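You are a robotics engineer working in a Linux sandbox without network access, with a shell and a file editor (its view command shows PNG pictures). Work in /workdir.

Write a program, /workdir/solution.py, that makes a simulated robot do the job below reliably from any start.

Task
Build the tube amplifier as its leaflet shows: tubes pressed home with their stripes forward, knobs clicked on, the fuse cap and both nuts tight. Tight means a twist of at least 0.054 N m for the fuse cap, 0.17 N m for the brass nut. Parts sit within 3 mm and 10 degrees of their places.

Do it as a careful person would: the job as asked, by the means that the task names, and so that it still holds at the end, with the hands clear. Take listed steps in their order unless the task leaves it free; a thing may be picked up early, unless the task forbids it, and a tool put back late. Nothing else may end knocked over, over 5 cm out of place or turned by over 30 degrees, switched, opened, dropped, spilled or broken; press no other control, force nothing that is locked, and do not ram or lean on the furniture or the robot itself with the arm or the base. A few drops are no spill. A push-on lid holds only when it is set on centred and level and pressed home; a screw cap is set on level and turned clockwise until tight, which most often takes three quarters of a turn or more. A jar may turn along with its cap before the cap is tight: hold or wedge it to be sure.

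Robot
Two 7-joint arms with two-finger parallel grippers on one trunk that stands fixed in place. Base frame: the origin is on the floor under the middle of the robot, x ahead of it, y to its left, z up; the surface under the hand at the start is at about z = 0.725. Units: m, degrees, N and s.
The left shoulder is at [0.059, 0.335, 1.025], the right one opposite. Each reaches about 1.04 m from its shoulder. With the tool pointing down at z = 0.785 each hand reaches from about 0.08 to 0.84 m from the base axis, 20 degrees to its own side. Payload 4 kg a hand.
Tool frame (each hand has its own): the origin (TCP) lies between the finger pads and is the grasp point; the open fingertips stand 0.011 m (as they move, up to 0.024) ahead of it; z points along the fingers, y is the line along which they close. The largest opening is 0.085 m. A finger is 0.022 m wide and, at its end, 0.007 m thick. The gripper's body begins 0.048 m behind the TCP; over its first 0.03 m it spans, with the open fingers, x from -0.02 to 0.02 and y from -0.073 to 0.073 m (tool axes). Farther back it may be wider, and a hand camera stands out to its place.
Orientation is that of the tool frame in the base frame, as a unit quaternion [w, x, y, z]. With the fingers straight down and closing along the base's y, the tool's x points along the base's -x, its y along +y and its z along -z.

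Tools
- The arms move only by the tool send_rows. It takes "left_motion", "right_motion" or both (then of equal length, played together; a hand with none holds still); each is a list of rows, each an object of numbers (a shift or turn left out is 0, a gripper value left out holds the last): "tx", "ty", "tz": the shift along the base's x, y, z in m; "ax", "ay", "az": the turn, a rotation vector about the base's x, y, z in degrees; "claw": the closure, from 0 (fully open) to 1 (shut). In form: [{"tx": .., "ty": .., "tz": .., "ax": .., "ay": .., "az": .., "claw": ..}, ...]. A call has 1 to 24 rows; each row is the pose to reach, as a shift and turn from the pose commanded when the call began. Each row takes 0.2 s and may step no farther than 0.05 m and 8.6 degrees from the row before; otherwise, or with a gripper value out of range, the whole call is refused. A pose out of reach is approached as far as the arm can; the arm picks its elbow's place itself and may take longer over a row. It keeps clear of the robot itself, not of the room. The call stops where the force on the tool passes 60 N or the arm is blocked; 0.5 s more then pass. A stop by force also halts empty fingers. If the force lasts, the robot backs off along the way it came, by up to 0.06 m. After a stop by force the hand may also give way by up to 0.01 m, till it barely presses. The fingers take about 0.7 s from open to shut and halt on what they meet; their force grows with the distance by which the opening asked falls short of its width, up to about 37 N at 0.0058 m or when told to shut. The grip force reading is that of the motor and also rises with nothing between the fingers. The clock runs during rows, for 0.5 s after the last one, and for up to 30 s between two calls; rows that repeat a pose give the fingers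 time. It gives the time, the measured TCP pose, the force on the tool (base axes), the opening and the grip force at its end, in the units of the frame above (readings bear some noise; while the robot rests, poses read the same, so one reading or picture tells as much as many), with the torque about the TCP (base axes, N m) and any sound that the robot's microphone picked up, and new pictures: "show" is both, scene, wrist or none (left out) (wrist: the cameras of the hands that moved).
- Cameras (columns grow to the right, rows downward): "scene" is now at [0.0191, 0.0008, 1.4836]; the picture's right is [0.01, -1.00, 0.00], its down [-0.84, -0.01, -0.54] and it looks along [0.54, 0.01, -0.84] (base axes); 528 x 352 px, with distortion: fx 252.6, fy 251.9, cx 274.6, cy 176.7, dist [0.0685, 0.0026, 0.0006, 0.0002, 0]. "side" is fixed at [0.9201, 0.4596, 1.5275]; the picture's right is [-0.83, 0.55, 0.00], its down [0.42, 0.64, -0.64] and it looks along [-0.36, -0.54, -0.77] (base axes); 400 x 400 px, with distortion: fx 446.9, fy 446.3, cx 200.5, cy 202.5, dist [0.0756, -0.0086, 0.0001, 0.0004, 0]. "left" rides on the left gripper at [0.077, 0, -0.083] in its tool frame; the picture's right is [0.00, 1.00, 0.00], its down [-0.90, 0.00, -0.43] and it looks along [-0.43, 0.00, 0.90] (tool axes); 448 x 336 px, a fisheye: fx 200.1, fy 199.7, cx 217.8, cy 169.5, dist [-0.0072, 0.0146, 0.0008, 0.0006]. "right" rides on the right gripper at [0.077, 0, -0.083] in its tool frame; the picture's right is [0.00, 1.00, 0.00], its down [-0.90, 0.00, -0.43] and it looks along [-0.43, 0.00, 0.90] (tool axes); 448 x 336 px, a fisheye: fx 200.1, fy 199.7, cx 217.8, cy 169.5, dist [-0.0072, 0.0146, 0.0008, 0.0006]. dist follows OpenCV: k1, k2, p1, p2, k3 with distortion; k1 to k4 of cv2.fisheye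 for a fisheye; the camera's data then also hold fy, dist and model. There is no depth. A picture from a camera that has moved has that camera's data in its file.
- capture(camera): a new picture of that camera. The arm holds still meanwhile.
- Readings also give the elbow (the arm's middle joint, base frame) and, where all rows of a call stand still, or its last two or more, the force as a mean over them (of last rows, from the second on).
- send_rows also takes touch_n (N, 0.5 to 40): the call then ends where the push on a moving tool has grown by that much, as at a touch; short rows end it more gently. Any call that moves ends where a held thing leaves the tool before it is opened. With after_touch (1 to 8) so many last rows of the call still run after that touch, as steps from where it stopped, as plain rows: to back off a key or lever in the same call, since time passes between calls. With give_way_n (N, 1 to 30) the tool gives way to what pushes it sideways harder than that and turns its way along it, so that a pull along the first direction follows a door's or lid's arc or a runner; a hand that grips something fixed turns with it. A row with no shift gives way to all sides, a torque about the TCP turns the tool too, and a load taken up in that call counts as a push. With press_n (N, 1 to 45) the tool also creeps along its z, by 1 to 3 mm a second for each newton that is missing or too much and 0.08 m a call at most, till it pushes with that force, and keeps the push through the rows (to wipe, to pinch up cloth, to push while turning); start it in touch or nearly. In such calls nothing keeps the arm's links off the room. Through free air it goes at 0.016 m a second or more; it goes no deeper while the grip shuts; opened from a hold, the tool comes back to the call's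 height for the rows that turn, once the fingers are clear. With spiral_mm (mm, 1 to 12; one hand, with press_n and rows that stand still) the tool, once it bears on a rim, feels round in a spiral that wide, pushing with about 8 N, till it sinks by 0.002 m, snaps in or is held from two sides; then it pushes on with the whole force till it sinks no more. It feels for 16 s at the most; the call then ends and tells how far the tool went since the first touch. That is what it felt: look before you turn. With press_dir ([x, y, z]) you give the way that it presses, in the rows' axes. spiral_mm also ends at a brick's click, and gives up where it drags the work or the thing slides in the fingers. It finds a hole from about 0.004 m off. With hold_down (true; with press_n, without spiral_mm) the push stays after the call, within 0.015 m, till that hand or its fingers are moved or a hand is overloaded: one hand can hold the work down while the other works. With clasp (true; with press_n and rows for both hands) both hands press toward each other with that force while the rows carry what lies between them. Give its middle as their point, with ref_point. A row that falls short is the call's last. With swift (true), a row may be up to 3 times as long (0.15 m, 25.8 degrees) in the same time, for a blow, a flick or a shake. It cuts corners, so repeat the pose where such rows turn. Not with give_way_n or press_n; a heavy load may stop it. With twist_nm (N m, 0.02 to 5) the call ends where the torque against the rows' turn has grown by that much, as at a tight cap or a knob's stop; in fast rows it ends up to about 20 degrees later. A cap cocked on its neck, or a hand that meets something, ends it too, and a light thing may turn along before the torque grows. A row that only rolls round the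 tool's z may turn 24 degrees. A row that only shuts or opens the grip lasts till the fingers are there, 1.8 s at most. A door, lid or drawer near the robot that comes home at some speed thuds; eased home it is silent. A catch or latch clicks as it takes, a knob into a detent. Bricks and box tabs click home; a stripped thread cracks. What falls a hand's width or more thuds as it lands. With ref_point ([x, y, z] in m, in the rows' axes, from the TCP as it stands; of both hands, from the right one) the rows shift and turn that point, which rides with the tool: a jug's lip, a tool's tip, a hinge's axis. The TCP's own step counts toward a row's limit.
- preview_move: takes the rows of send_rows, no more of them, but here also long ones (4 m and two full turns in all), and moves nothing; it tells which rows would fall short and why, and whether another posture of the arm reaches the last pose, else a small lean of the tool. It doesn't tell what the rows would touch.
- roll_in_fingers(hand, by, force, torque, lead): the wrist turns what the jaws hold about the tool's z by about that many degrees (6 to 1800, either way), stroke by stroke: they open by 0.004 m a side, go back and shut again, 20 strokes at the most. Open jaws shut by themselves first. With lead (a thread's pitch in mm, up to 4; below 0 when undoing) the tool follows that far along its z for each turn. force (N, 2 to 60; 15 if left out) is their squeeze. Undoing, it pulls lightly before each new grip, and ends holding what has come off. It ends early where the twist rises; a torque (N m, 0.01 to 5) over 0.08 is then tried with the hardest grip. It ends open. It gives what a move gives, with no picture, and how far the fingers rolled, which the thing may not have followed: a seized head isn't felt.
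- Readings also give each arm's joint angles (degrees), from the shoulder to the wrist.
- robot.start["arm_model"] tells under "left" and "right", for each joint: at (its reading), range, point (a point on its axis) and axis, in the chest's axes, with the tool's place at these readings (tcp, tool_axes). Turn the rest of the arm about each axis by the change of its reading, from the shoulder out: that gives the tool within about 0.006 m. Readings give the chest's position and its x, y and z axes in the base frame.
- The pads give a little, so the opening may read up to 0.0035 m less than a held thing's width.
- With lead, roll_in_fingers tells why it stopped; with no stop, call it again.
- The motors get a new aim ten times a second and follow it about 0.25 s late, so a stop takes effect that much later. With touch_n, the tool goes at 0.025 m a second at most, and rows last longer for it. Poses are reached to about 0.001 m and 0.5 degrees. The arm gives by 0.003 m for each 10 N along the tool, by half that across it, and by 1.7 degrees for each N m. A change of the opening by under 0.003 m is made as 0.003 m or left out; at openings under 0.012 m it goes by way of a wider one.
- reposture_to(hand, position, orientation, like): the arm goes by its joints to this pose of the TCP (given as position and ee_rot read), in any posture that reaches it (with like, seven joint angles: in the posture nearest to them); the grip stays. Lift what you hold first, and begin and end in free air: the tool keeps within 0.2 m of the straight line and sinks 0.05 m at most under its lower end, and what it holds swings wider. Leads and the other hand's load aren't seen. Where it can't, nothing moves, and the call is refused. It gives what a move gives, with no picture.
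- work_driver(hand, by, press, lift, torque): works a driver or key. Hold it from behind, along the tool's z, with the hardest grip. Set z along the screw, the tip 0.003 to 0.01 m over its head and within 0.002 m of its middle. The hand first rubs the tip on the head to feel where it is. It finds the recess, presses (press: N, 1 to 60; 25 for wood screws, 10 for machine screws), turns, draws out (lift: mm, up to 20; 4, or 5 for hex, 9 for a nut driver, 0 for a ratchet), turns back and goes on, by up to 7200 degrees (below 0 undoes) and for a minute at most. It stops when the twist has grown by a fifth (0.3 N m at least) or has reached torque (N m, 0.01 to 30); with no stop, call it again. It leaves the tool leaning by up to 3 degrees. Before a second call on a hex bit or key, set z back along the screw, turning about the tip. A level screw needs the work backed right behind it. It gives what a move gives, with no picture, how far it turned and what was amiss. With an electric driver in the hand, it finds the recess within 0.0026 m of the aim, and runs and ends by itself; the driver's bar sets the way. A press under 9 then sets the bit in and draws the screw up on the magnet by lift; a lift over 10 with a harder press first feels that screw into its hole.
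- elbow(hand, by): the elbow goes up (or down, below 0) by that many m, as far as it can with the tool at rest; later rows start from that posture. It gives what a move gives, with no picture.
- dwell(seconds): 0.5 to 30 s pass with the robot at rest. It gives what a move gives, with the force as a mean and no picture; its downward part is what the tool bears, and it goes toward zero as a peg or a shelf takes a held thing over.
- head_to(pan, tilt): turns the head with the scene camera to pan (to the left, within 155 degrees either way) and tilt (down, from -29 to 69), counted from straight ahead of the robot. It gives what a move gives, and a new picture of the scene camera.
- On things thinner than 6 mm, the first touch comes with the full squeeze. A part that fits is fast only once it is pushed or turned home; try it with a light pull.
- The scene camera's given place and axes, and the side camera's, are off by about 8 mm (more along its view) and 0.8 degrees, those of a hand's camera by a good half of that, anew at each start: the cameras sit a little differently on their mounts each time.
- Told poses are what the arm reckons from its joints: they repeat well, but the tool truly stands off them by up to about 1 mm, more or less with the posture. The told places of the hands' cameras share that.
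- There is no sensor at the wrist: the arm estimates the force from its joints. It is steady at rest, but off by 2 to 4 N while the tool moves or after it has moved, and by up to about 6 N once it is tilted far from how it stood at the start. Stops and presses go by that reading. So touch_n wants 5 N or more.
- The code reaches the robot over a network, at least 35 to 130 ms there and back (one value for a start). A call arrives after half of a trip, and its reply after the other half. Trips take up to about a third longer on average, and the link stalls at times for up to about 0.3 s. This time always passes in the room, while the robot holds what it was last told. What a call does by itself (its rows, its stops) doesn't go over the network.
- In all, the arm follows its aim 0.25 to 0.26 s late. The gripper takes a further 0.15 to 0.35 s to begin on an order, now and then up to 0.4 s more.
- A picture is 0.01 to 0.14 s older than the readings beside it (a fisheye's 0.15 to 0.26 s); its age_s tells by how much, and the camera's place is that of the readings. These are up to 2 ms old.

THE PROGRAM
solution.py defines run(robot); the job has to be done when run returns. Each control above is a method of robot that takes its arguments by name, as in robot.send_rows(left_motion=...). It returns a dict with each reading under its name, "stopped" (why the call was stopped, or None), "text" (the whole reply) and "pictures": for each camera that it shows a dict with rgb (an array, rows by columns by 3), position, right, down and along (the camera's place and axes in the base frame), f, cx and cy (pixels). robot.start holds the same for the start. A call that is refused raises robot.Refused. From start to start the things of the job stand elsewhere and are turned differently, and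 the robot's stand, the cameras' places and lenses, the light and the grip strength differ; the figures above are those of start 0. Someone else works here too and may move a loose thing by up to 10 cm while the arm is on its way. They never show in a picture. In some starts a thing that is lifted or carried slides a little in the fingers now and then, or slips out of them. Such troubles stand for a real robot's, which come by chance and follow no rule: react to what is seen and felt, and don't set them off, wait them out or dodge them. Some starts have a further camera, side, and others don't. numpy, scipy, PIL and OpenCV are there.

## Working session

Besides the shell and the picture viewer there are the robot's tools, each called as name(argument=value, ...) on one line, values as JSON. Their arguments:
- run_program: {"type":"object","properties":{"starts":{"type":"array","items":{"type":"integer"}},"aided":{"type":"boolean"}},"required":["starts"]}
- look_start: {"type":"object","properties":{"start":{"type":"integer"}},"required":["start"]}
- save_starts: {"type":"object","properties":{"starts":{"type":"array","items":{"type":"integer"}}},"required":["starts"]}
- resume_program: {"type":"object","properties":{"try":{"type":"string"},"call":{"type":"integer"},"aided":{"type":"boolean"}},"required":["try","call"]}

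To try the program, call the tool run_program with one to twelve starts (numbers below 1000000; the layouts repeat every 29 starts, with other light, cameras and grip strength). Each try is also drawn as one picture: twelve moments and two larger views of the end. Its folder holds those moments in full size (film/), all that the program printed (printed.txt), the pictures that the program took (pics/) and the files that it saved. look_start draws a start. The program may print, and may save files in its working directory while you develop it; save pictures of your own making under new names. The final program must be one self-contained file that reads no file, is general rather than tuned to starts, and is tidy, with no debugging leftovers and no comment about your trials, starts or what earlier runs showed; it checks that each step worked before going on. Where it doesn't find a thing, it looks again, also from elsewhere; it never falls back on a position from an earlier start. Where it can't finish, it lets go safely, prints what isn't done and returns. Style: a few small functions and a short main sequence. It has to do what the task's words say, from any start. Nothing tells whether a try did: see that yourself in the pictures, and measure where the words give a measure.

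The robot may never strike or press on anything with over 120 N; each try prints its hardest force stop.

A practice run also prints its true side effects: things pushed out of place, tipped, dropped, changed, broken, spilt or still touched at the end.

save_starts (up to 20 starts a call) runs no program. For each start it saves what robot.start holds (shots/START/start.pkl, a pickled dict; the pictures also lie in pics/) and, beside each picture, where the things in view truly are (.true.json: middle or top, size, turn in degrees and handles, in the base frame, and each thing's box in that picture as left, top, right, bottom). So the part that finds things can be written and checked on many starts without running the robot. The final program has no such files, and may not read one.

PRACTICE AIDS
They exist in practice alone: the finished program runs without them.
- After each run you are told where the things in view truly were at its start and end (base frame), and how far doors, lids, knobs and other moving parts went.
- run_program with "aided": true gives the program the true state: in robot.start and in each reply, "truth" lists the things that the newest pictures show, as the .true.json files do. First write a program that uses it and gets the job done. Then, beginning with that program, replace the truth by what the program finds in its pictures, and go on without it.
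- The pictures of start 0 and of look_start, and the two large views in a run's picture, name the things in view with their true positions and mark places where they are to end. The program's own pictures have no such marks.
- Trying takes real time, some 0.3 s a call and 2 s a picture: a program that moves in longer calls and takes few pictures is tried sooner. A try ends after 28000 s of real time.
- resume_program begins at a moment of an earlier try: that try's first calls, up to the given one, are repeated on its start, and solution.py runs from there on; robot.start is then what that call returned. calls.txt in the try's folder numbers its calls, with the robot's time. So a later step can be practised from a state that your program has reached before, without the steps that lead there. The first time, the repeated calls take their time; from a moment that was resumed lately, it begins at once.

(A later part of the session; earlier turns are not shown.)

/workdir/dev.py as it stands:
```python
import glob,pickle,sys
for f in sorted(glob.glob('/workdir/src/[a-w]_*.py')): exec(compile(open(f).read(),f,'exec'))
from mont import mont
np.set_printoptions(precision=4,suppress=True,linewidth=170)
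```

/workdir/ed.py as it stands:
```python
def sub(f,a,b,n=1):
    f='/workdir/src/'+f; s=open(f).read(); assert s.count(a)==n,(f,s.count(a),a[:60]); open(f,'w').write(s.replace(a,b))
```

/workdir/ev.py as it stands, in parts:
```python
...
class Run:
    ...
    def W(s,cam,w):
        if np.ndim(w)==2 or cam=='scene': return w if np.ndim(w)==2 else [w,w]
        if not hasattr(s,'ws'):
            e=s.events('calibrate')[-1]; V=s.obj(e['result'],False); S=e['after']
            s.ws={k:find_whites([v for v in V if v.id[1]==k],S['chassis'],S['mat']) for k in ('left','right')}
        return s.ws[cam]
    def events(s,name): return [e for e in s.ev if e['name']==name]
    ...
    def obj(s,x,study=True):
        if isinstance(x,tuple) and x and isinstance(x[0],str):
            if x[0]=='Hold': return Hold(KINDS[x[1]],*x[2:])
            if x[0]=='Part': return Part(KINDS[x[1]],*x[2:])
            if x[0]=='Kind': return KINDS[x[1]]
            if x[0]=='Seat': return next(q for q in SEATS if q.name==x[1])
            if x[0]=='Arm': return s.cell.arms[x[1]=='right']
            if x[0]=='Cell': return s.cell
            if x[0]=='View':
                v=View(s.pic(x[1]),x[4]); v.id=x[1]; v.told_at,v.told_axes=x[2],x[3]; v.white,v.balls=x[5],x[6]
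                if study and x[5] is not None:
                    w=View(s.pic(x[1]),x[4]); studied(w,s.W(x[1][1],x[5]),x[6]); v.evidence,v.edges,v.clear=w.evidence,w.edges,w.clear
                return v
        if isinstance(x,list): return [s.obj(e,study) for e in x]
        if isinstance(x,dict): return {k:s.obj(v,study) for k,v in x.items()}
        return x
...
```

```bash
cd /workdir; cat src/h_hold.py src/i_handle.py
```

```text
class Seat:
    """Where a part is to sit, in the chassis's frame: the height of its foot, that at which the foot first meets its
    place, and how much of the way down it is screwed."""

    def __init__(self, kind, name, place, height, rim, thread=0.0):
        self.kind, self.name, self.foot, self.drop, self.thread = kind, name, np.r_[place[:2], height], rim - height, thread
        self.spins = [0] if kind in TUBES else range(0, 360, 15 if kind.round else 180)

    def part(self, spin=0):
        return Part(self.kind, self.foot + UP * self.kind.height / 2, turn(UP, spin))

    def solids(self):
        if self.kind is LARGE_TUBE:
            return [post(self.foot, radius, height) for radius, height in ((0.019, 0.071), (0.016, 0.081), (0.0133, 0.097))]
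        part = self.part()
        return [Solid(part.at, part.axes, part.kind.size / 2 - 0.0012 * (self.kind is SMALL_TUBE), part.kind.round)]


class Hold(Part):
    """A part's pose in the tool's frame. width is what lies between the fingers, style tells where they are on it."""

    def __init__(self, kind, at, axes, width, style):
        super().__init__(kind, at, axes)
        self.width, self.style = width, style

    @property
    def lean(self):
        """The tool's tilt when the part is upright."""
        return angle_about(Y, self.axes[:, 2], -UP)

    def posed(self, at, axes):
        return Hold(self.kind, at, axes, self.width, self.style)

    def spun(self, degrees):
        return self.posed(self.at, self.axes @ turn(UP, degrees))

    def tool_for(self, part):
        axes = part.axes @ self.axes.T
        return part.at - axes @ self.at, axes


ANY_LEAN, TOP_LEAN = range(-180, 180, 10), range(-30, 31, 10)
FUSE_LEAN, BASE_LEAN, GLASS_LEAN = ([side * lean for side in (-1, 1) for lean in range(least, most + 1, 10)]
                                    for least, most in ((40, 130), (70, 130), (60, 90)))
# Ways to grip, in mm: style, width, height over the foot, how far the fingertips reach past that point, leans.
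GRIPS = {
    COVER: [('top', 42, 26, (8, 0), ANY_LEAN), ('long', 74, 20, (8, 0, -8), ANY_LEAN)],
    FUSE: [('top', 6, 28, (3.5,), TOP_LEAN), ('side', 6, 29, (1.5,), FUSE_LEAN)],
    CAP: [('top', 20, 11, (5, 2, -1), ANY_LEAN)],
    SMALL_TUBE: [('top', 28.8, 55, (8,), TOP_LEAN), ('base', 31, 21, (9, 4, 2), BASE_LEAN), ('glass', 28.8, 50, (8, 4, 2), GLASS_LEAN)],
    LARGE_TUBE: [('top', 38, 60, (9,), TOP_LEAN), ('base', 31, 21, (9, 4, 2), BASE_LEAN), ('glass', 38, 58, (9, 4, 2), GLASS_LEAN)],
    SPACER: [('top', 15.5, 24, (6, 3, 0), ANY_LEAN)],
    PLATE: [('top', 56, 2.5, (5, 1.5), range(-35, 36, 5))],
    NUT: [('top', 22.5, 6, (4, 1.5, -1), ANY_LEAN)],
    KNOB: [('top', 24, 9, (5, 2, -1), ANY_LEAN)],
}
STAGING, PASSING = 2.0, 1.2


@cache
def holds(kind):
    """Pairs (cost, hold) for all the ways to grip a kind of part, but for their spin about its axis."""
    found = []
    for style, width, height, depths, leans in GRIPS[kind]:
        for depth, lean, aside in product(depths, leans, (-0.048, -0.027, 0.027, 0.048) if kind is PLATE else (0,)):
            axes = down(0, lean).T @ turn(UP, 90 * (style == 'long'))
            at = UP * (tip_ahead(width / 1000) - depth / 1000) + axes @ [aside, 0, kind.height / 2 - height / 1000]
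            found.append((0.08 * (depths[0] - depth) + 1.5 * (abs(aside) > 0.04), Hold(kind, at, axes, width / 1000, style)))
    return found


def spins(hold):
    return [hold.spun(spin) for spin in range(0, 360, 15 if hold.kind.round else 180)]


def cheapest(choices, extra):
    """Of rows (cost, ...), the one whose cost with extra(...) added is least. extra is asked only where it matters."""
    best = (np.inf, None)
    for cost, *rest in sorted(choices, key=lambda choice: choice[0]):
        if cost >= best[0]:
            break
        best = min(best, (cost + extra(*rest), rest), key=lambda choice: choice[0])
    return best


def stretch(arm, pose, way):
    """The cost to the arm of a pose and of the way out of it."""
    tilt = angle_between(pose[1][:, 2], -UP)
    return np.inf if tilt > 62 else (tilt / 45) ** 2 + (arm.strain(*pose) + arm.strain(pose[0] + way, pose[1])) / 2


def crowding(pose, opening, way, solids, least=0.0):
    """The cost of what comes near the hand at a pose and on the way out of it; what is fixed must leave the least gap."""
    gaps = clearances(hand_balls(opening), [(pose[0] + share * way, pose[1]) for share in (0, 0.15, 0.4, 0.7, 1)], solids).min(0)
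    if any(gap < least and not solid.loose for gap, solid in zip(gaps, solids)):
        return np.inf
    return np.sum(np.clip(1 - gaps / 0.004, 0, 2.5) ** 2)


def clutter(pose, opening, views):
    """The cost of the fingers standing where no view shows bare floor."""
    points = placed(hand_balls(opening), *pose)[None, :, :3]
    fingers = hand_balls(opening)[:, 2] > -0.035
    bare = np.max([view.sample(points, material_map(view, 'floor'))[0] - 1 + view.sample(points, view.clear)[0] for view in views], 0)
    return 6 * np.mean(np.clip(-bare, 0, 1)[fingers] * (points[0, fingers, 2] < 0.79))


def seat_plan(arm, hold, seat):
    """The cost of setting a part that is so held on its seat, and the best spin for it there."""
    cell, way = arm.cell, UP * (seat.drop + 0.015)
    if abs(hold.lean) > (52 if seat.kind is FUSE else 36) or hold.style not in ('top', 'side'):
        return np.inf, None
    poses = {spin: hold.tool_for(seat.part(spin).moved(cell.chassis)) for spin in seat.spins}
    solids = cell.obstacles()
    cost, best = cheapest([(stretch(arm, pose, way) + abs(hold.lean) / 40, spin) for spin, pose in poses.items()],
                          lambda spin: crowding(poses[spin], hold.width + 0.006, way, solids))
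    return cost, best and best[0]


def free_spots(cell, count):
    """The best places on the bare table before the mat."""
    grid, bare = cell.table
    room = np.min([solid.distance(grid + UP * 0.015) for solid in cell.obstacles()], 0)
    score = np.minimum(room, 0.11) + 0.05 * np.minimum(bare, 0) - 0.25 * np.hypot(grid[..., 0] - 0.42, 0.5 * grid[..., 1])
    spots = []
    for _ in range(count):
        spots.append(grid.reshape(-1, 3)[score.argmax()])
        score -= np.linalg.norm(grid - spots[-1], axis=2) < 0.1
    return spots


def table_plan(arm, hold, spots):
    """The cost of laying a part that is so held on the table, upright if it can stand, and the tool's pose for that."""
    solids, choices = arm.cell.obstacles(), []
    for quarter in (0,) if hold.kind is PLATE else (-1, 1) if hold.kind in TUBES + (FUSE,) else (-1, 0, 1):
        level = wrap(hold.lean - 90 * quarter)
        for spot, azimuth, tilt in product(spots, range(0, 360, 20), {level, np.clip(level, -35, 50)}):
            axes, topple = down(azimuth, tilt), (tilt != level) * (8 + abs(tilt - level) / 10)
            hull = (hold.at + hold.kind.hull @ hold.axes.T) @ axes.T
            at = np.r_[(spot - axes @ hold.at)[:2], spot[2] - hull[:, 2].min()]
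            choices.append((stretch(arm, (at, axes), UP * 0.03) + 2.5 * STAGING * abs(quarter) + topple, (at, axes), at + hull))

    def hindrance(pose, hull):
        blocked = min(solid.distance(hull).min() for solid in solids) < 0.01
        return np.inf if blocked else crowding(pose, hold.width + 0.012, -0.04 * pose[1][:, 2], solids + arm.cell.ground())

    cost, best = cheapest(choices, hindrance)
    return cost, best and best[0]


class Prospects:
    """What it costs, from each way of holding a part, to get it to its seat."""

    def __init__(self, cell, seat):
        self.seat, self.spots = seat, free_spots(cell, 2)
        upright = [hold for _, hold in holds(seat.kind) if abs(hold.lean) < 36]
        self.least = {arm: cheapest([(abs(hold.lean) / 40, each) for hold in upright
                                     for each in (spins(hold) if seat.kind in TUBES else [hold])],
                                    lambda hold: seat_plan(arm, hold, seat)[0])[0] for arm in cell.arms}

    def direct(self, arm, hold):
        return seat_plan(arm, hold, self.seat)[0]

    def staged(self, arm, hold):
        return STAGING + table_plan(arm, hold, self.spots)[0] + min(self.least.values())

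    def passed(self, arm, hold):
        """By passing a tube from hand to hand."""
        if hold.style == 'base':
            return PASSING + self.least[arm.other] + 2 * (hold.lean < 0) * (hold.lean > -100)
        return 2 * PASSING + self.least[arm]


def way_out(hold, axes):
    """The shift that takes the open fingers off a part."""
    behind = tip_ahead(hold.width) - (hold.at + hold.kind.hull @ hold.axes.T)[:, 2].min()
    return -axes[:, 2] * np.clip(behind + 0.015, 0.04, 0.07)


def pick_plan(cell, part, views, seat):
    """The best arm, hold and opening to take a part with, and whether it has to go by way of the table."""
    prospects, kind = Prospects(cell, seat), part.kind
    on_edge = abs(cell.ground()[1].distance(np.r_[part.at[:2], MAT_Z - 0.009]) + 0.001) < 0.016 and part.at[2] < MAT_Z + kind.height / 2 - 0.002
    steady = kind in TUBES + (COVER, FUSE, PLATE) or (part.tilt < 12 and not (on_edge and part.at[2] > TABLE_Z + kind.height / 2 + 0.002))
    solids, choices, failures = cell.ground() + cell.obstacles(but=part), [], cell.failures(part)
    ends = [part] + [Part(kind, part.at, part.axes @ turn(X, 180))] * (kind in SYMMETRIC)

    @cache
    def onward(arm, hold, spun):
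        direct = prospects.direct(arm, spun) if steady else np.inf
        if kind in TUBES:
            direct = min(direct, prospects.passed(arm, hold))
        return min((direct, False), (staged(arm, hold) if direct > STAGING else np.inf, True))

    staged = cache(prospects.staged)
    for arm, end, (cost, hold) in product(cell.arms, ends, holds(kind)):
        for spun in spins(hold):
            pose = spun.tool_for(end)
            if pose[1][2, 2] < -0.45 and (effort := stretch(arm, pose, UP * 0.03)) < np.inf:
                doubt = sum(max(5 * np.sum(axes * pose[1]) - 13.5, 0) + 0.2 * cell.random.random() for axes in failures)
                choices += [(cost + effort + doubt + narrow, arm, hold, spun, end, min(hold.width + play, MAX_OPENING))
                            for play, narrow in ((0.02, 0), (0.009, 0.6))]

    def hindrance(arm, hold, spun, end, opening):
        pose = spun.tool_for(end)
        cost = crowding(pose, opening, way_out(hold, pose[1]), solids, -0.002 * min(len(failures), 2))
        return cost if cost == np.inf else cost + clutter(pose, opening, views) + onward(arm, hold, spun if kind in TUBES else hold)[0]

    _, best = cheapest(choices, hindrance)
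    if not best:
        cell.failed_grips.append((part.at, np.eye(3)))
        raise Trouble(f'no way to grip the {kind.name}')
    arm, hold, spun, end, opening = best
    return arm, spun, spun.tool_for(end), opening, onward(arm, hold, spun if kind in TUBES else hold)[1]


def close_on(arm, hold):
    """Shut the fingers; tell whether they meet something of the right width."""
    return -0.0035 < arm.set_opening(0) - hold.width < 0.003


def let_go(arm, play, way):
    """Open the fingers by so much and take them away."""
    opening, arm.hold = arm.opening, None
    arm.set_opening(opening + play)
    arm.line(arm.aim[0] + way, step=0.015)


def resists(arm):
    """Whether what the fingers hold resists a light pull."""
    at, before = arm.aim[0], arm.reading('contact_force')[2]
    arm.line(at + UP * 0.005, step=0.002)
    pull = before - arm.reading('contact_force')[2]
    if pull > 7:
        arm.line(at, step=0.002)
    return pull > 7


def grasp(arm, part, hold, pose, opening, seat):
    """Take a part and lift it. The grip counts as failed until the fingers hold it."""
    cell, way = arm.cell, way_out(hold, pose[1])
    cell.failed_grips.append((part.at, pose[1]))
    preset(arm, opening)
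    travel(arm, pose[0] + way, pose[1])
    if len(cell.failures(part)) == 1 and rated(part.kind, part.at, part.axes, [picture(arm)]).merit < 0.28 * min(part.merit, 1):
        raise Trouble(f'the {part.kind.name} is no longer where it was')
    for _ in range(2):
        if arm.line(*pose, step=0.005, touch_n=6):
            arm.line(arm.aim[0] + 0.001 * unit(way))
        if np.linalg.norm(arm.at - pose[0]) < 0.0045:
            break
    short = arm.axes.T @ (pose[0] - arm.at) * [1, 0, 1]
    if np.linalg.norm(short) > 0.0045 or not close_on(arm, hold):
        arm.set_opening(opening)
        arm.line(pose[0] + way, step=0.015)
        raise Trouble(f'the grip on the {part.kind.name} failed')
    cell.failed_grips.pop()
    cell.parts.remove(part)
    arm.hold, arm.source = hold.posed(hold.at + short, hold.axes), pose
    if apart(part.at, seat.part().moved(cell.chassis).at) < 0.005 and part.kind in FASTENED and resists(arm):
        let_go(arm, opening - hold.width, way)
        raise Fast
    arm.line(arm.aim[0] + UP * 0.03, step=0.008)


def put_down(arm):
    """Lay what the hand holds on the bare table, or else where it came from."""
    pose = table_plan(arm, arm.hold, free_spots(arm.cell, 2))[1] or table_plan(arm, arm.hold, free_spots(arm.cell, 8))[1] or arm.source
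    if not pose:
        raise Trouble(f'no place to lay the {arm.hold.kind.name} down')
    travel(arm, pose[0] + UP * 0.022, pose[1])
    for _ in range(2):
        if arm.at[2] > pose[0][2] + 0.0015:
            arm.line(pose[0] - UP * 0.004, step=0.003, touch_n=6)
    part, way = arm.hold.moved((arm.at, arm.axes)), way_out(arm.hold, pose[1])
    part.merit = 2
    arm.cell.parts.append(part)
    let_go(arm, 0.014, way)


def refit_hold(arm, views, shift, twist):
    """The hold as views (in the tool's frame) show it: the part may lie anyhow between the fingers' faces."""
    hold, kind = arm.hold, arm.hold.kind
    size = np.sqrt(kind.size.max() * kind.width) * 1000

    def score(places, frames):
        strayed = np.linalg.norm(places - hold.at, axis=1) / shift + np.degrees(np.linalg.norm(frames[:, :, 2] - hold.axes[:, 2], axis=1)) / twist
        return (colour_match(kind, places, frames, views)[0] / size ** 2 + edge_match(kind, places, frames, views)[0] / size
                - 0.03 * strayed)

    places, frames = evolve(score, hold.at[None], hold.axes[None], np.array([shift, 0, shift]), [0, twist, 0], 7, 1)
    return hold.posed(places[0], frames[0])


def in_tool(arm, view):
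    return view.moved(inverse(arm.at, arm.axes))


def hands_gap(hold, theirs, opening):
    """The least gap between a hand with one hold on a part and the other hand on its way to another."""
    at, axes = theirs.tool_for(hold)
    own = hand_balls(hold.width + 0.016)
    other = np.vstack([placed(hand_balls(opening), at - back * axes[:, 2], axes) for back in (0, 0.02, 0.05)])
    return np.min(np.linalg.norm(own[:, None, :3] - other[:, :3], axis=2) - own[:, 3:] - other[:, 3])


def meeting_plan(arm, offers):
    """Of the offers (cost, hold for the other hand) the best, and where the tube should be held out for it."""
    hold, other, solids = arm.hold, arm.other, arm.cell.in_the_way()
    towards = other.side if hold.style == 'base' else arm.side
    places = []
    for x, z, azimuth, rise, spin in product((0.33, 0.39, 0.45), (0.83, 0.88, 0.94), (55, 80, 105, 130), (15, 35, 55), range(0, 360, 20)):
        axes = frame(heading(azimuth * towards) + UP * np.tan(np.radians(rise)), UP) @ turn(UP, spin)
        tube = Part(hold.kind, np.array([x, 0, z]), axes)
        pose = hold.tool_for(tube)
        if pose[1][2, 2] < -0.3 and (strain := arm.strain(*pose)) < 1:
            places.append((strain + (z - 0.83) / 0.08 + (1 + pose[1][2, 2]) ** 2 + arm.cell.troubles * arm.cell.random.random(), tube))

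    def hindrance(theirs, tube):
        own, pose = hold.tool_for(tube), theirs.tool_for(tube)
        rolls = [(own[0], own[1] @ turn(UP, roll)) for roll in range(0, 360, 60 if hold.style == 'top' else 360)]
        poses = [(pose[0] - back * pose[1][:, 2], pose[1]) for back in (0, 0.08)]
        strain = np.inf if pose[1][2, 2] > -0.3 else max(other.strain(*each) for each in poses) + (1 + pose[1][2, 2]) ** 2
        if theirs.style == 'top':
            rolls += [(pose[0], pose[1] @ turn(UP, roll)) for roll in range(60, 360, 60)]
        return strain if strain > 3 or clearances(hand_balls(0.06), rolls + poses, solids).min() > 0.015 else np.inf

    @cache
    def place_for(theirs):
        if hands_gap(hold, theirs, theirs.width + 0.024) < 0.003:
            return np.inf, None
        return cheapest(places, lambda tube: hindrance(theirs, tube))

    least = min([cost for cost, _ in places], default=0)
    _, best = cheapest([(cost + least, theirs) for cost, theirs in offers], lambda theirs: max(place_for(theirs)[0] - least - 0.4, 0))
    if not best:
        raise Trouble(f'the hands cannot meet with the {hold.kind.name}')
    return best[0], place_for(best[0])[1][0]


def meet(arm, offers):
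    """Hold the tube out, and bring the other hand to just short of the best of the offered holds."""
    theirs, tube = meeting_plan(arm, offers)
    travel(arm, *arm.hold.tool_for(tube))
    preset(arm.other, theirs.width + 0.024)
    at, axes = theirs.tool_for(tube)
    travel(arm.other, at - 0.08 * axes[:, 2], axes, alone=False)
    return theirs


def hand_over(giver, theirs):
    taker = giver.other
    giver.hold = refit_hold(giver, [in_tool(giver, picture(arm)) for arm in (giver, taker)], 0.004, 12)
    at, axes = theirs.tool_for(giver.hold.moved((giver.at, giver.axes)))
    if taker.strain(at, axes) == np.inf or angle_between(axes[:, 2], taker.axes[:, 2]) > 20:
        return giver
    taker.line(at - 0.07 * axes[:, 2], axes, step=0.015)
    taker.line(at, step=0.005, touch_n=8)
    if np.linalg.norm(taker.at - at) > 0.004 or not close_on(taker, theirs):
        taker.set_opening(theirs.width + 0.024)
        taker.line(at - 0.08 * axes[:, 2], step=0.015)
        raise Trouble(f'the {theirs.kind.name} could not be handed over')
    taker.hold, taker.source = theirs, None
    let_go(giver, 0.016, -0.08 * giver.axes[:, 2])
    return taker


def stripe_shows(tube, view):
    """For every other degree round a tube's base, how much of a light streak a view shows there and how well it sees;
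    and which of these places faces the camera."""
    normals = np.array([heading(angle) for angle in range(0, 360, 2)]) @ tube.axes.T
    grid = tube.at + 0.0155 * normals + (np.linspace(0.016, 0.028, 9) - tube.kind.height / 2)[:, None, None] * tube.axes[:, 2]
    light = np.median(view.sample(grid)[..., 1], 0) / 255
    facing = np.sum(unit(view.pose()[0] - grid[4]) * normals, 1)
    sight = np.clip(facing - 0.4, 0, 0.3) * view.sample(grid, view.clear).mean(0)
    return np.maximum(light - np.maximum(np.roll(light, 6), np.roll(light, -6)), 0), sight, facing.argmax()


def stripe_angle(tube, views):
    """Where round a tube its stripe is. The stripe turns with the tube, while a shine stays with the camera."""
    streaks, sights, fronts = map(np.array, zip(*[stripe_shows(polish(tube, [view], 0.0008), view) for view in views]))
    streaks = ndimage.gaussian_filter1d(streaks, 1, mode='wrap')
    shine = np.median([np.roll(streak, -i) for streak, i in zip(ndimage.maximum_filter1d(streaks, 9, mode='wrap'), fronts)], 0)
    streaks = np.maximum(streaks - [np.roll(shine, i) for i in fronts], 0)
    twice = np.sort(ndimage.maximum_filter1d(streaks, 5, mode='wrap') * (sights > 0.02), 0)[-2]
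    score = (streaks * sights).sum(0) / (sights.sum(0) + 0.05) + 0.5 * twice
    if score.max() < 0.08:
        raise Trouble(f'the stripe of the {tube.kind.name} was not seen')
    return 2 * score.argmax()


def read_stripe(arm):
    """Turn the tube before the other hand's camera, to learn how it is held and where its stripe is."""
    roll = arm.side * arm.joints_for(*arm.aim)[0][6]
    (at, axes), opening, views = arm.aim, arm.opening, []
    for wanted in np.arange(-150, 151, 50) * (-1 if roll > 0 else 1):
        arm.glide(arm.swing(arm.aim, (at, axes @ turn(UP, wanted - roll))))
        views.append(in_tool(arm, picture(arm.other)))
    arm.hold = refit_hold(arm, views, 0.003, 6)
    arm.hold = arm.hold.spun(stripe_angle(arm.hold, views) + 90)
    arm.hold.width = opening


def pass_tube(arm, seat):
    """Pass a tube between the hands until one holds it so that it can go in with its stripe forward."""
    prospects, known, met = Prospects(arm.cell, seat), False, False
    for _ in range(7):
        if arm.hold.style == 'base':
            offers = [(cost + prospects.direct(arm.other, each), each) for cost, hold in holds(seat.kind) if hold.style == 'top'
                      for each in spins(hold)]
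            offers = offers if known else [(abs(each.lean) / 10, each) for _, each in offers if abs(each.lean) < 15]
        else:
            offers = [(abs(hold.lean - 90) / 30, each) for cost, hold in holds(seat.kind)
                      if hold.style == 'base' and cost == 0 and 65 < hold.lean < 115 for each in spins(hold)[::2]]
        if arm.hold.style == 'top':
            tube = arm.hold.moved(arm.aim)
            if not met or angle_between(arm.other.at + arm.other.axes @ CAMERA_AT - tube.at, tube.axes[:, 2]) > 115:
                meet(arm, offers)
            read_stripe(arm)
            known = True
            if prospects.direct(arm, arm.hold) < prospects.least[arm] + 1.5:
                return arm
        arm, met = hand_over(arm, meet(arm, offers)), True
    raise Trouble(f'no good hold on the {seat.kind.name}')


def fetch(cell, seat):
    """The arm that has taken a part for this seat; none if the part first had to be laid down anew."""
    arm = next((arm for arm in cell.arms if arm.hold), None)
    if not arm:
        part, views = locate(cell, seat.kind)
        arm, hold, pose, opening, staged = pick_plan(cell, part, views, seat)
        grasp(arm, part, hold, pose, opening, seat)
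        if staged:
            return put_down(arm)
    return pass_tube(arm, seat) if seat.kind in TUBES else arm
```

```bash
cd /workdir; cat src/j_build.py; cat src/z_debug.py; cat t30.py t24.py t21.py e_spot.py
```

```text
SEATS = ([Seat(COVER, 'cover', TRANSFORMER, 0, 0.034), Seat(FUSE, 'fuse', FUSE_HOLDER, 0, 0.022),
          Seat(CAP, 'fuse cap', FUSE_HOLDER, 0.0161, 0.032, 0.0026)]
         + [Seat(SMALL_TUBE, f'{name} small tube', SOCKETS[i], 0.002, 0.014) for name, i in (('left', 1), ('right', 2))]
         + [Seat(LARGE_TUBE, f'{name} large tube', SOCKETS[i], 0.002, 0.014) for name, i in (('left', 0), ('right', 3))]
         + [Seat(SPACER, f'{name} spacer', stud, 0, 0.051) for name, stud in zip(('left', 'right'), STUDS)]
         + [Seat(PLATE, 'guard plate', np.zeros(3), 0.034, 0.099)]
         + [Seat(NUT, f'{name} nut', stud, 0.039, 0.051, 0.006) for name, stud in zip(('left', 'right'), STUDS)]
         + [Seat(KNOB, f'{name} knob', shaft, 0.0035, 0.013) for name, shaft in zip(('left', 'middle', 'right'), SHAFTS)])
# For what is screwed on: its turns, the twist to stop at, and how far the grip is asked to give.
THREADS = {CAP: (2, 0.18, 0.0048), NUT: (6, 0.25, 0.01)}


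def find_chassis_again(arm):
    overview(arm.cell)
    if not place_chassis(arm.cell, [view for view, _, _ in view_chassis(arm.cell, [arm])]):
        raise Trouble('the chassis was not found again')


def hover(arm, seat):
    """Bring the part to just over its seat, checking that the chassis is still where it was."""
    cell = arm.cell
    for found_anew in (False, True):
        _, spin = seat_plan(arm, arm.hold, seat)
        if spin is None:
            raise Trouble(f'the {seat.name} cannot be brought over its place')
        at, axes = arm.hold.tool_for(seat.part(spin).moved(cell.chassis))
        travel(arm, at + UP * (seat.drop + 0.015), axes)
        if track_chassis(cell, arm.capture()) or found_anew:
            break
        find_chassis_again(arm.other)
    at, axes = arm.hold.tool_for(seat.part(spin).moved(cell.chassis))
    arm.line(at + cell.chassis[1][:, 2] * (seat.drop + 0.006), axes, step=0.005)


def gap(arm, seat):
    """How far the held part is over its seat."""
    part = arm.hold.moved((arm.at, arm.axes)).moved(inverse(*arm.cell.chassis))
    return (part.at - seat.part().at)[2] - seat.thread


def press(arm, poses, force, **options):
    return arm.send(poses, press_n=force, press_dir=list(-arm.cell.chassis[1][:, 2]), **options)


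def find_keyway(arm, seat):
    """Turn a tube to and fro on its socket until its key drops in, and then on towards the middle of the keyway."""
    def swivel(degrees):
        at, axes = arm.aim
        middle, R = at + axes @ arm.hold.at, turn(arm.cell.chassis[1][:, 2], degrees)
        press(arm, [(middle + R @ (at - middle), R @ axes)] * 4, 8)

    for step in [0] + [6] * 4 + [-6] * 8 + [6] * 4:
        swivel(step)
        if gap(arm, seat) < 0.005:
            return swivel(step)


def lower(arm, seat):
    """Lower the part on to its seat, feeling for the way in where it meets a rim."""
    up, slack = arm.cell.chassis[1][:, 2], 0.0012 if seat.kind in THREADS else 0.003
    for attempt in range(4):
        arm.line(arm.aim[0] - up * (max(gap(arm, seat), 0) + 0.003), step=0.004, touch_n=6)
        if gap(arm, seat) < slack + 0.001 * attempt:
            return
        if seat.kind in TUBES and (gap(arm, seat) < 0.0105) != attempt % 2:
            find_keyway(arm, seat)
        else:
            press(arm, [arm.aim] * 4, 9, spiral_mm=3 + attempt)
        arm.ease()
        if gap(arm, seat) < (slack + 0.001 if seat.kind in FASTENED else 0.012):
            return
    raise Trouble(f'the {seat.name} does not go on to its place')


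def press_home(arm, snaps):
    """Press ever harder until a snap is heard; tell whether it was."""
    for force in (18, 24, 30):
        if arm.cell.snaps == snaps:
            press(arm, [arm.aim] * 6, force)
    arm.ease()
    return arm.cell.snaps > snaps


def press_on_top(arm, seat, snaps):
    """Press a part home with closed fingertips."""
    top = seat.part().moved(arm.cell.chassis).at + UP * seat.kind.height / 2
    arm.set_opening(0)
    at = top - arm.aim[1][:, 2] * tip_ahead(0)
    arm.line(at + UP * 0.012, step=0.01)
    home = arm.touch(at - UP * 0.004) and press_home(arm, snaps)
    arm.line(at + UP * 0.03, step=0.01)
    return home


def upright_plan(cell, place, opening, sweep):
    """The arm and the tool's pose, upright on the chassis with the TCP at a place of it, with room to roll by the sweep."""
    at, up, solids = cell.chassis[0] + cell.chassis[1] @ place, cell.chassis[1][:, 2], cell.obstacles()

    def poses(azimuth):
        return [(at, cell.chassis[1] @ down(azimuth + turned)) for turned in range(0, -sweep - 1, -30)]

    choices = [(max(stretch(arm, pose, 0.03 * up) for pose in poses(azimuth)) + 0.3 * (arm.at[2] > 0.92), arm, azimuth)
               for arm in cell.arms for azimuth in range(0, 360, 15)]
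    _, best = cheapest(choices, lambda _, azimuth: max(crowding(pose, opening, 0.03 * up, solids) for pose in poses(azimuth)))
    if not best:
        raise Trouble('no room for an upright hand')
    return best[0], poses(best[1])[0]


def feel_top(cell, seat):
    """How far the top of a part stands over where it should be, felt with the fingertips."""
    opening, up = 0.009 * (seat.kind in (SPACER, NUT)), cell.chassis[1][:, 2]
    place = seat.foot + UP * (seat.kind.height + tip_ahead(opening)) + X * 0.099 * (seat.kind is PLATE)
    arm, (at, axes) = upright_plan(cell, place + UP * 0.005, opening, 0)
    preset(arm, opening)
    travel(arm, at + up * 0.025, axes)
    arm.touch(at - up * 0.011)
    height = (arm.at - at) @ up + 0.005
    arm.line(at + up * 0.03, step=0.012)
    return height


def insert(arm, seat):
    """Set the held part on its seat; press it home if it snaps, else feel whether it is down."""
    cell, snaps, snapping = arm.cell, arm.cell.snaps, seat.kind in TUBES + (KNOB,)
    hover(arm, seat)
    if seat.kind in TUBES and abs(arm.opening - arm.hold.width) > 0.00015 and cell.troubles < 2:
        raise Trouble(f'the {seat.name} has shifted in the fingers')
    lower(arm, seat)
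    home = snapping and press_home(arm, snaps)
    let_go(arm, 0.006, cell.chassis[1][:, 2] * np.linalg.norm(way_out(arm.hold, arm.axes)))
    cell.unsure = seat
    if not (home or (press_on_top(arm, seat, snaps) if snapping else abs(feel_top(cell, seat) - seat.thread) < 0.004)):
        raise Trouble(f'the {seat.name} is not home')


def screw(cell, seat):
    """Screw a part down by quarter turns until the twist stops several in a row, more of them if that comes early."""
    turns, twist, give = THREADS[seat.kind]
    hold, up = holds(seat.kind)[0][1], cell.chassis[1][:, 2]
    opening, lowest = hold.width + 0.009, seat.foot + UP * (tip_ahead(hold.width) + 0.002 + 0.004 * (seat.kind is CAP))
    arm, (at, axes) = upright_plan(cell, lowest, opening, 90)
    preset(arm, opening)
    travel(arm, at + up * 0.035, axes)
    arm.line(at + up * seat.thread, step=0.005, touch_n=6)
    done, stops, tight = 0, 0, False
    while not tight and done < turns + 3 and abs(arm.set_opening(hold.width - give) - hold.width) < 0.003:
        end = at + up * (seat.thread * max(1 - (done + 0.25) / turns, 0) - 0.001), turn(up, -90) @ axes
        stopped = arm.play(straight(arm.aim, end, turn_step=10), twist_nm=twist)
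        turned = angle_between(arm.axes[:, 0], axes[:, 0])
        done, stops = done + turned / 360, stops + 1 if stopped and (turned < 50 or not stops) else 0
        tight = stops >= (2 if done > turns - 0.1 else 4)
        at = at + (arm.at - at) * [0.5, 0.5, 0]
        arm.set_opening(opening)
        if not tight:
            arm.play(straight(arm.aim, (at + up * seat.thread * max(1 - done / turns, 0), axes), turn_step=22.5))
    arm.set_opening(opening)
    arm.line(arm.aim[0] + up * 0.035, step=0.012)
    return tight


def tighten(cell, seat):
    for _ in range(3):
        if screw(cell, seat) and feel_top(cell, seat) < 0.0025:
            return
    raise Trouble(f'the {seat.name} did not get tight')


def recover(cell, keep=()):
    """Free the hands of all but the kinds to keep, and note where a lost part is to be looked for."""
    for arm in cell.arms:
        if arm.hold and arm.opening < 0.6 * arm.hold.width:
            lost, arm.hold = arm.hold.moved((arm.at, arm.axes)), None
            lost.at[2] -= min(floor.distance(lost.at) for floor in cell.floors()) - lost.kind.width / 2
            cell.parts.append(Part(lost.kind, lost.at, np.eye(3), 2))
            cell.strayed.add(lost.kind)
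        arm.ease()
        if arm.at[2] < 0.9:
            arm.line(arm.aim[0] + UP * 0.04, step=0.01)
    if cell.unsure:
        part, cell.unsure = cell.unsure.part().moved(cell.chassis), None
        cell.parts.append(Part(part.kind, part.at, part.axes, 2))
        cell.strayed.add(part.kind)
    for arm in cell.arms:
        if arm.hold and arm.hold.kind not in keep:
            put_down(arm)


def mount_part(cell, seat):
    """Bring a part to a seat; tell whether one is there now."""
    try:
        arm = fetch(cell, seat)
    except Fast:
        return True
    if arm:
        insert(arm, seat)
    return bool(arm)


def fit(cell, seat):
    """Bring a part to a seat and make it fast there; tell whether that was done."""
    cell.troubles = 0
    for _ in range(12):
        try:
            if cell.troubles:
                recover(cell, TUBES if cell.troubles % 3 else ())
            if mount_part(cell, seat):
                if seat.kind in THREADS:
                    tighten(cell, seat)
                return True
        except (Trouble, cell.robot.Refused) as trouble:
            print(f'{seat.name}: {trouble}')
            cell.troubles += 1
    return False


def get_ready(cell):
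    """Find the chassis, the mat and the parts, with a second and a third look where the first fails."""
    for attempt in range(3):
        try:
            return take_stock(cell, calibrate(cell, attempt))
        except Trouble as trouble:
            print(f'looking round: {trouble}')
    raise Trouble('the work was not found')


def run(robot):
    cell = Cell(robot, SEATS)
    try:
        get_ready(cell)
        while cell.seats and fit(cell, cell.seats[0]):
            seat, cell.unsure = cell.seats.pop(0), None
            cell.fitted += seat.solids()
            cell.parts = [part for part in cell.parts if cell.wanted(part.kind)]
        recover(cell)
        for arm in cell.arms:
            park(arm)
    except (Trouble, robot.Refused) as trouble:
        print(trouble)
    print('Not done: ' + ', '.join(seat.name for seat in cell.seats) if cell.seats else 'The amplifier is built.')


import time, pickle, traceback, builtins
np.set_printoptions(precision=4, suppress=True, linewidth=220)
NAMES = {'cover': 'transformer cover', 'nut': 'brass nut', 'knob': 'amplifier knob'}
CAP_T = 4300
import resource
class G: cell = None; depth = 0; log = None; ev = None; n = 0; t = 0; truth = []; T0 = time.time(); known = {}
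def log(*a):
    if G.log: builtins.print('[%d %.0fs]' % (G.n, G.t) + ' ' * G.depth, *a, file=G.log, flush=True)
def print(*a):
    log('PRINT', *a)
    if ':' not in str(a[0]) or 'Not done' in str(a[0]): builtins.print(*a)
def mm(v): return np.round(np.asarray(v) * 1000, 1).tolist()
def plain(x):
    if isinstance(x, Hold): return ('Hold', x.kind.name, x.at.copy(), x.axes.copy(), x.width, x.style)
    if isinstance(x, Part): return ('Part', x.kind.name, x.at.copy(), x.axes.copy(), x.merit)
    if isinstance(x, Kind): return ('Kind', x.name)
    if isinstance(x, Seat): return ('Seat', x.name)
    if isinstance(x, Arm): return ('Arm', x.name)
    if isinstance(x, Cell): return ('Cell',)
    if isinstance(x, View): return ('View', x.id, x.told_at, x.told_axes, x.mount.copy(), getattr(x, 'white', None), getattr(x, 'balls', None))
    if isinstance(x, (list, tuple)): return [plain(e) for e in x]
    if isinstance(x, dict): return {k: plain(v) for k, v in x.items()}
    if isinstance(x, np.ndarray): return x.copy()
    return x if isinstance(x, (int, float, str, bool, type(None), np.generic)) else repr(x)
def snapshot():
    c = G.cell
    return plain(dict(mat=c.mat, chassis=c.chassis, parts=c.parts, seats=c.seats, failed_grips=c.failed_grips, table=c.table, strayed=[k.name for k in c.strayed],
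                      arms=[dict(aim=a.aim, hold=a.hold, mount=a.mount, white=a.whites) for a in c.arms],
                      reply={k: v for k, v in c.reply.items() if k not in ('pictures', 'text', 'truth', 'arm_model')}))
def event(name, **kw):
    if G.ev: pickle.dump(dict(name=name, n=G.n, t=G.t, **kw), G.ev); G.ev.flush()
class Spy:
    def __init__(s, r): s.r = r; s.start = r.start; s.Refused = r.Refused
    def __getattr__(s, k):
        def f(**kw):
            if G.t > CAP_T: raise SystemError('time cap')
            out = getattr(s.r, k)(**kw); G.n += 1; G.t = out.get('t', G.t)
            for cam, p in (out.get('pictures') or {}).items(): p['id'] = (G.n, cam)
            if out.get('truth') and out.get('pictures'):
                G.truth = [t for t in out['truth'] if 'centre' in t]; event('truth', truth=G.truth)
                for t in G.truth:
                    if t['name'] in ('amplifier chassis', 'green work mat'): G.known[t['name']] = t
            if k != 'capture': event('call', kind=k, kw=kw, out={a: b for a, b in out.items() if a not in ('pictures', 'truth')})
            opts = {a: b for a, b in kw.items() if not a.endswith('motion') and a != 'press_dir'}
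            if k == 'send_rows' and (opts or out['stopped'] or out.get('heard')):
                h = 'left' if 'left_motion' in kw else 'right'; c = G.cell; a = c.arms[h == 'right']; c.reply = out
                where = mm(a.at)
                if a.hold and c.chassis:
                    p = a.hold.moved((a.at, a.axes)).moved(inverse(*c.chassis)); where = ('foot', mm(p.at - p.axes[:, 2] * p.kind.height / 2))
                log('   .', h[0], opts, where, 'F', out[h + '_contact_force'], 'T', out[h + '_torque'], 'w', out[h + '_width'], (out['stopped'] or '').replace('stopped in ', '')[:90], out.get('heard') or '')
            return out
        return f
_init = View.__init__
def _view_init(s, picture, mount): _init(s, picture, mount); s.id = picture.get('id')
View.__init__ = _view_init
_studied = studied
def studied(view, white, balls): view.white, view.balls = white, balls; return _studied(view, white, balls)
_cell_init = Cell.__init__
def _ci(s, robot, seats): G.cell = s; _cell_init(s, robot, seats)
Cell.__init__ = _ci
def versus(p, truth=None):
    c = [t for t in truth or G.truth if t['name'] == NAMES.get(p.kind.name, p.kind.name)]
    if not c: return 'truth -'
    t = min(c, key=lambda t: np.linalg.norm(t['centre'] - p.at))
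    return 'err %s tilt %.0f/%s yaw %.0f/%s' % (mm(p.at - t['centre']), p.tilt, t['tilt'], angle_about(UP, X, p.axes[:, 0]), t['yaw'])
def show(x):
    if isinstance(x, Hold): return '<hold %s %s lean %.0f at %s>' % (x.kind.name, x.style, x.lean, mm(x.at))
    if isinstance(x, Part): return '<%s %s tilt %.0f m %.2f>' % (x.kind.name, mm(x.at), x.tilt, x.merit)
    if isinstance(x, (Kind, Seat, Arm)): return x.name
    if isinstance(x, Cell): return ''
    if isinstance(x, View): return 'v%s' % (x.id and x.id[0])
    if isinstance(x, np.ndarray): return str(x.round(3).tolist()) if x.ndim == 1 else 'z%s' % x[:, 2].round(2).tolist()
    if isinstance(x, (list, tuple)): return '(' + ' '.join(show(e) for e in x[:8]) + ')'
    return '%.3f' % x if isinstance(x, float) else str(x)[:20]
def held(a): return a.hold and show(a.hold) + ' ' + versus(a.hold.moved((a.at, a.axes)))
def chassis_error():
    c, t = G.cell.chassis, G.known.get('amplifier chassis')
    return t and 'chassis err %s yaw %.1f/%s tilt %.1f/%s' % (mm(c[0] + c[1] @ [0, 0.005, 0.0073] - t['centre']), angle_about(UP, X, c[1][:, 0]), t['yaw'], angle_between(c[1][:, 2], UP), t['tilt'])
def seat_error(seat):
    p = seat.part().moved(G.cell.chassis); return versus(p)
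AFTER = dict(overview=lambda r, *a: chassis_error(), calibrate=lambda r, *a: (chassis_error(), [a.mount for a in G.cell.arms], [a.whites.round().tolist() for a in G.cell.arms]),
             track_chassis=lambda r, c, v: (chassis_error(), [held(a) for a in c.arms if a.hold]), refit=lambda r, *a: versus(r),
             take_stock=lambda r, *a: (mm(G.cell.mat[0]), angle_about(UP, X, G.cell.mat[1][:, 0]), G.known.get('green work mat'), [show(p) for p in G.cell.parts]),
             check_hold=lambda r, a, *b: held(a), read_stripe=lambda r, a: held(a), refit_hold=lambda r, a, *b: versus(r.moved((a.at, a.axes))),
             feel_top=lambda r, a, seat: ('%.1f mm' % (r * 1000), seat_error(seat)), insert=lambda r, a, seat: seat_error(seat))
def traced(name, keep):
    f = globals()[name]
    def g(*a, **kw):
        before = snapshot() if keep else None; args = plain(a) if keep else None; n0 = G.n; t0 = time.process_time(); mark = len(G.log.buffer_marks) if 0 else 0
        log('>', name, ' '.join(show(x) for x in a)); G.depth += 1
        try: r = f(*a, **kw)
        except BaseException as e:
            G.depth -= 1; log('!', name, repr(e))
            if keep: event(name, n0=n0, args=args, kw=plain(kw), before=before, error=repr(e))
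            raise
        G.depth -= 1
        log('<', name, '' if r is None else show(r), 'cpu %.1f' % (time.process_time() - t0), AFTER[name](r, *a) if name in AFTER else '')
        if keep: event(name, n0=n0, args=args, kw=plain(kw), before=before, after=snapshot(), result=plain(r))
        return r
    globals()[name] = g
for _n in '''overview calibrate place_chassis touch_deck take_stock spot_parts examine refit pick_plan grasp put_down refit_hold meeting_plan hand_over read_stripe
 find_chassis_again hover track_chassis check_hold lower find_keyway press_home press_on_top feel_top insert screw tighten recover fit survey'''.split():
    if _n in globals(): traced(_n, True)
_run = run
def run(robot):
    G.log, G.ev = open('log.txt', 'w'), open('events.pkl', 'wb')
    event('start', start={k: v for k, v in robot.start.items() if k != 'pictures'})
    try:
        _run(Spy(robot))
    except Exception:
        log(traceback.format_exc()); builtins.print(traceback.format_exc()[-300:])
    builtins.print('t %.0f calls %d real %.0f cpu %.0f rss %d' % (G.t, G.n, time.time() - G.T0, time.process_time(), resource.getrusage(resource.RUSAGE_SELF).ru_maxrss // 1024))
from ev import *
for d in sorted(glob.glob('runs/02[456]_start*')):
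    r=Run('/workdir/'+d); print(d[5:],*[(lambda w:'%s %s'%(w[0].round().astype(int),np.log(w[1]/w[0]).round(2)))(r.W(k,np.zeros(3))) for k in ('left','right')])
from ev import *
rows=[]
for s,n in ((56,130),(56,213),(54,127),(54,149)):
    r=Run(26,s); e=r.at('refit',n); c=r.state(e); _,g,V=r.obj(e['args']); p=r.obj(e['result'])
    print(s,n,[round(float(mouth_shows(Part(COVER,p.at,p.axes@turn(X,a)),V)),2) for a in (0,90,180,270)],[v.id for v in V])
    rows.append(np.hstack([crop(v,[],p.at,60,2) for v in V]+[crop(v,[p],p.at,60,2) for v in V[:2]]))
w=max(x.shape[1] for x in rows)
Image.fromarray(np.vstack([np.pad(x,((0,0),(0,w-x.shape[1]),(0,0))) for x in rows])).save('o.png')
from ev import *
from multiprocessing import Pool
def job(a):
    s,n=a; r=Run(25,s); out=[]
    c0=r.state(r.events('spot_parts')[0],views=True); g=RACK.moved(c0.mat)
    rack=polish(Part(TUBE_RACK,g.at,g.axes),best_views(c0.views,g.at,4,[]),np.array([.004,.004,0])); mat=(c0.mat[0]+rack.at-g.at,c0.mat[1])
    for e in [e for e in r.events('pick_plan') if 'error' in e][:1]:
        for f in (0,1,2):
            c=r.state(e); c.mat=mat; _,part,views,seat=r.obj(e['args']); c.parts=[q for q in c.parts if apart(q.at,part.at)>0.005]+[part]; c.failed_grips=[part.at]*f
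            t0=time.time()
            try:
                arm,h,pose,op,st=pick_plan(c,part,views,seat); sol=c.ground()+c.obstacles(but=part); way=way_out(h,pose[1])
                gp=clearances(hand_balls(op),[(pose[0]+sh*way,pose[1]) for sh in(0,.15,.4,.7,1)],sol).min(0)
                out.append('%d/%d f%d %s %s lean %.0f at %s op %.0f tilt %.0f staged %s gap %.1f (%d) %.1fs'%(s,e['n'],f,arm.name,h.style,h.lean,mm(h.at),op*1000,angle_between(pose[1][:,2],-UP),st,gp.min()*1000,gp.argmin(),time.time()-t0))
            except Trouble as t: out.append('%d f%d %s'%(s,f,t))
    return '\n'.join(out)
if __name__=='__main__':
    with Pool(2) as P:
        for s in P.imap(job,((50,588),(56,253),(57,619),(70,519))): print(s,flush=True)
from ev import *
import sys
from multiprocessing import Pool
DATA=[(22,s) for s in (13,16,5,8,20,7,21,23,28)]+[(21,19),(19,0)]
if len(sys.argv)>1: DATA=[tuple(map(int,a.split('/'))) for a in sys.argv[1:]]
def truths(r,n):
    out=[]
    for k in sorted(r.truths,reverse=True):
        if k<=n and k>n-45:
            for t in r.truths[k]:
                if not any(o['name']==t['name'] and np.linalg.norm(np.subtract(o['centre'],t['centre']))<0.012 for o in out): out.append(t)
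    return out
def job(d):
    r=Run(*d); e=r.events('spot_parts')[0]; c=r.state(e,views=True); t0=time.process_time()
    note_parts(c,c.views)
    T=truths(r,e['n']); used=set(); s=''; ms={}
    for t in T:
        k=[k for k in KINDS.values() if NAMES.get(k.name,k.name)==t['name']]
        if not k or k[0] in (FUSE,PLATE): continue
        k=k[0]; P=[p for p in c.parts if p.kind in ((KNOB,CAP) if k in (KNOB,CAP) else (k,)) and np.linalg.norm(p.at-t['centre'])<0.012]
        if not P: s+=' MISS %s@%s/%.0f;'%(k.name,np.round(np.array(t['centre'])*100).astype(int).tolist(),t['tilt']); continue
        p=P[0]; used.add(id(p)); err=np.linalg.norm(p.at-t['centre'])*1000
        dt=abs(p.tilt-t['tilt']); dt=min(dt,abs(180-p.tilt-t['tilt'])) if k in SYMMETRIC+(KNOB,) else dt
        if err>5 or dt>25 or p.kind is not k or p.merit<0.55: s+=' %s(%s) e%.0f t%.0f/%.0f m%.2f;'%(k.name,p.kind.name[:4] if p.kind is not k else '',err,p.tilt,t['tilt'],p.merit)
    s+=' FALSE '+' '.join('%s%s%.2f'%(p.kind.name,np.round(p.at*100).astype(int).tolist(),p.merit) for p in c.parts if id(p) not in used and p.kind not in (FUSE,PLATE))
    return '%s cpu%.0f:%s'%(d[1],time.process_time()-t0,s)
if __name__=='__main__':
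    with Pool(2) as P:
        for s in P.imap(job,DATA): print(s,flush=True)
```

```bash
cd /workdir; python - <<'E'
from ed import sub
s=open('ev.py').read()
s=s.replace("""e=s.events('calibrate')[-1]; V=s.obj(e['result'],False); S=e['after']
""","""e=s.events('spot_parts')[0]; n=s.events('calibrate')[-1]['n']; V=[v for v in s.obj(e['args'][1],False) if v.id[0]<=n]; S=e['before']
""").replace("if isinstance(x,list): return [s.obj(e,study) for e in x]","if isinstance(x,list): return [s.obj(e,study) for e in x]")
open('ev.py','w').write(s)
E
nproc; free -g | head -2; python t30.py 2>&1 | tail -40
```

```text
2
               total        used        free      shared  buff/cache   available
Mem:               3           0           3           0           0           3
024_start29 [199 173 141] [0.   0.01 0.  ] [185 158 125] [0.01 0.   0.  ]
024_start31 [177 162 140] [0. 0. 0.] [201 179 150] [0. 0. 0.]
024_start32 [221 198 169] [0. 0. 0.] [225 194 159] [0. 0. 0.]
024_start34 [151 138 113] [0. 0. 0.] [159 145 121] [0. 0. 0.]
024_start36 [207 190 159] [0.   0.01 0.  ] [218 208 177] [0.01 0.02 0.  ]
024_start38 [197 181 158] [0. 0. 0.] [193 179 154] [0. 0. 0.]
024_start40 [168 147 115] [0. 0. 0.] [166 155 124] [0. 0. 0.]
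024_start41 [202 186 162] [0. 0. 0.] [222 208 183] [0.01 0.   0.01]
024_start45 [253 233 195] [0. 0. 0.] [243 225 195] [0. 0. 0.]
024_start49 [205 188 160] [0. 0. 0.] [187 164 138] [0. 0. 0.]
024_start55 [206 188 162] [0. 0. 0.] [173 172 154] [0. 0. 0.]
025_start35 [217 193 165] [0.01 0.02 0.04] [219 195 163] [0. 0. 0.]
025_start37 [228 212 181] [0.02 0.   0.  ] [248 225 190] [0.05 0.02 0.02]
025_start42 [236 215 177] [0. 0. 0.] [210 196 165] [0. 0. 0.]
025_start43 [206 186 151] [0. 0. 0.] [214 189 148] [0. 0. 0.]
025_start48 [187 161 128] [0.   0.01 0.  ] [184 158 125] [0.   0.03 0.  ]
025_start50 [236 210 169] [0. 0. 0.] [207 192 160] [0.   0.   0.02]
025_start52 [154 144 124] [0. 0. 0.] [147 137 114] [0. 0. 0.]
025_start56 [231 215 194] [0.08 0.03 0.  ] [255 249 225] [0.13 0.02 0.  ]
025_start57 [222 207 181] [0.   0.01 0.04] [202 194 177] [0.03 0.03 0.07]
025_start70 [235 235 226] [0.22 0.15 0.07] [241 238 221] [0.2  0.12 0.07]
026_start30 [176 160 138] [0. 0. 0.] [157 151 134] [0. 0. 0.]
026_start33 [255 255 254] [0.29 0.2  0.05] [252 245 237] [0.26 0.13 0.  ]
026_start39 [211 189 162] [0. 0. 0.] [205 182 156] [0. 0. 0.]
026_start44 [232 213 184] [0. 0. 0.] [219 201 170] [0. 0. 0.]
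026_start46 [193 173 143] [0.02 0.05 0.07] [200 183 152] [0.02 0.03 0.04]
026_start50 [237 211 170] [0. 0. 0.] [204 189 158] [0. 0. 0.]
026_start51 [238 223 183] [0. 0. 0.] [241 225 184] [0. 0. 0.]
026_start53 [230 203 169] [0. 0. 0.] [232 216 184] [0.01 0.   0.  ]
026_start54 [176 162 136] [0. 0. 0.] [174 160 132] [0. 0. 0.]
026_start56 [235 219 198] [0.07 0.04 0.  ] [255 249 226] [0.11 0.02 0.  ]
026_start57 [222 209 182] [0.   0.   0.03] [200 193 175] [0.02 0.04 0.07]
026_start70 [235 235 226] [0.21 0.14 0.07] [240 239 221] [0.2  0.11 0.06]
```

```bash
cd /workdir; time python e_spot.py 26/33 26/56 26/70 26/30 2>&1 | tail; python t24.py
```

```text
33 cpu104: cover() e4 t99/11 m0.90; MISS large tube@[75, 27, 74]/86; FALSE small tube[63, -58, 75]0.50 large tube[85, -6, 77]0.47 small tube[85, -28, 75]0.46 spacer[84, -29, 74]0.71 spacer[84, 9, 74]0.69 knob[78, 27, 74]0.60 knob[76, 27, 74]0.54 fuse cap[78, 28, 74]0.53
56 cpu91: FALSE large tube[98, -24, 76]0.45
70 cpu101: FALSE spacer[56, -44, 73]0.54
30 cpu86: FALSE spacer[83, -13, 73]0.60 spacer[83, 26, 73]0.51 spacer[56, -40, 73]0.45
56 130 [0.0, 0.01, 0.4, 0.0] [(123, 'left'), (126, 'left'), (130, 'left')]
56 213 [0.0, 0.0, 0.49, 0.03] [(205, 'right'), (209, 'right'), (213, 'right')]
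54 127 [0.0, 0.46, 0.02, 0.02] [(120, 'left'), (123, 'left'), (127, 'left')]
54 149 [0.42, 0.0, 0.0, 0.15] [(142, 'left'), (145, 'left'), (149, 'left')]
real	3m30.895s
user	6m43.105s
sys	0m4.607s
```

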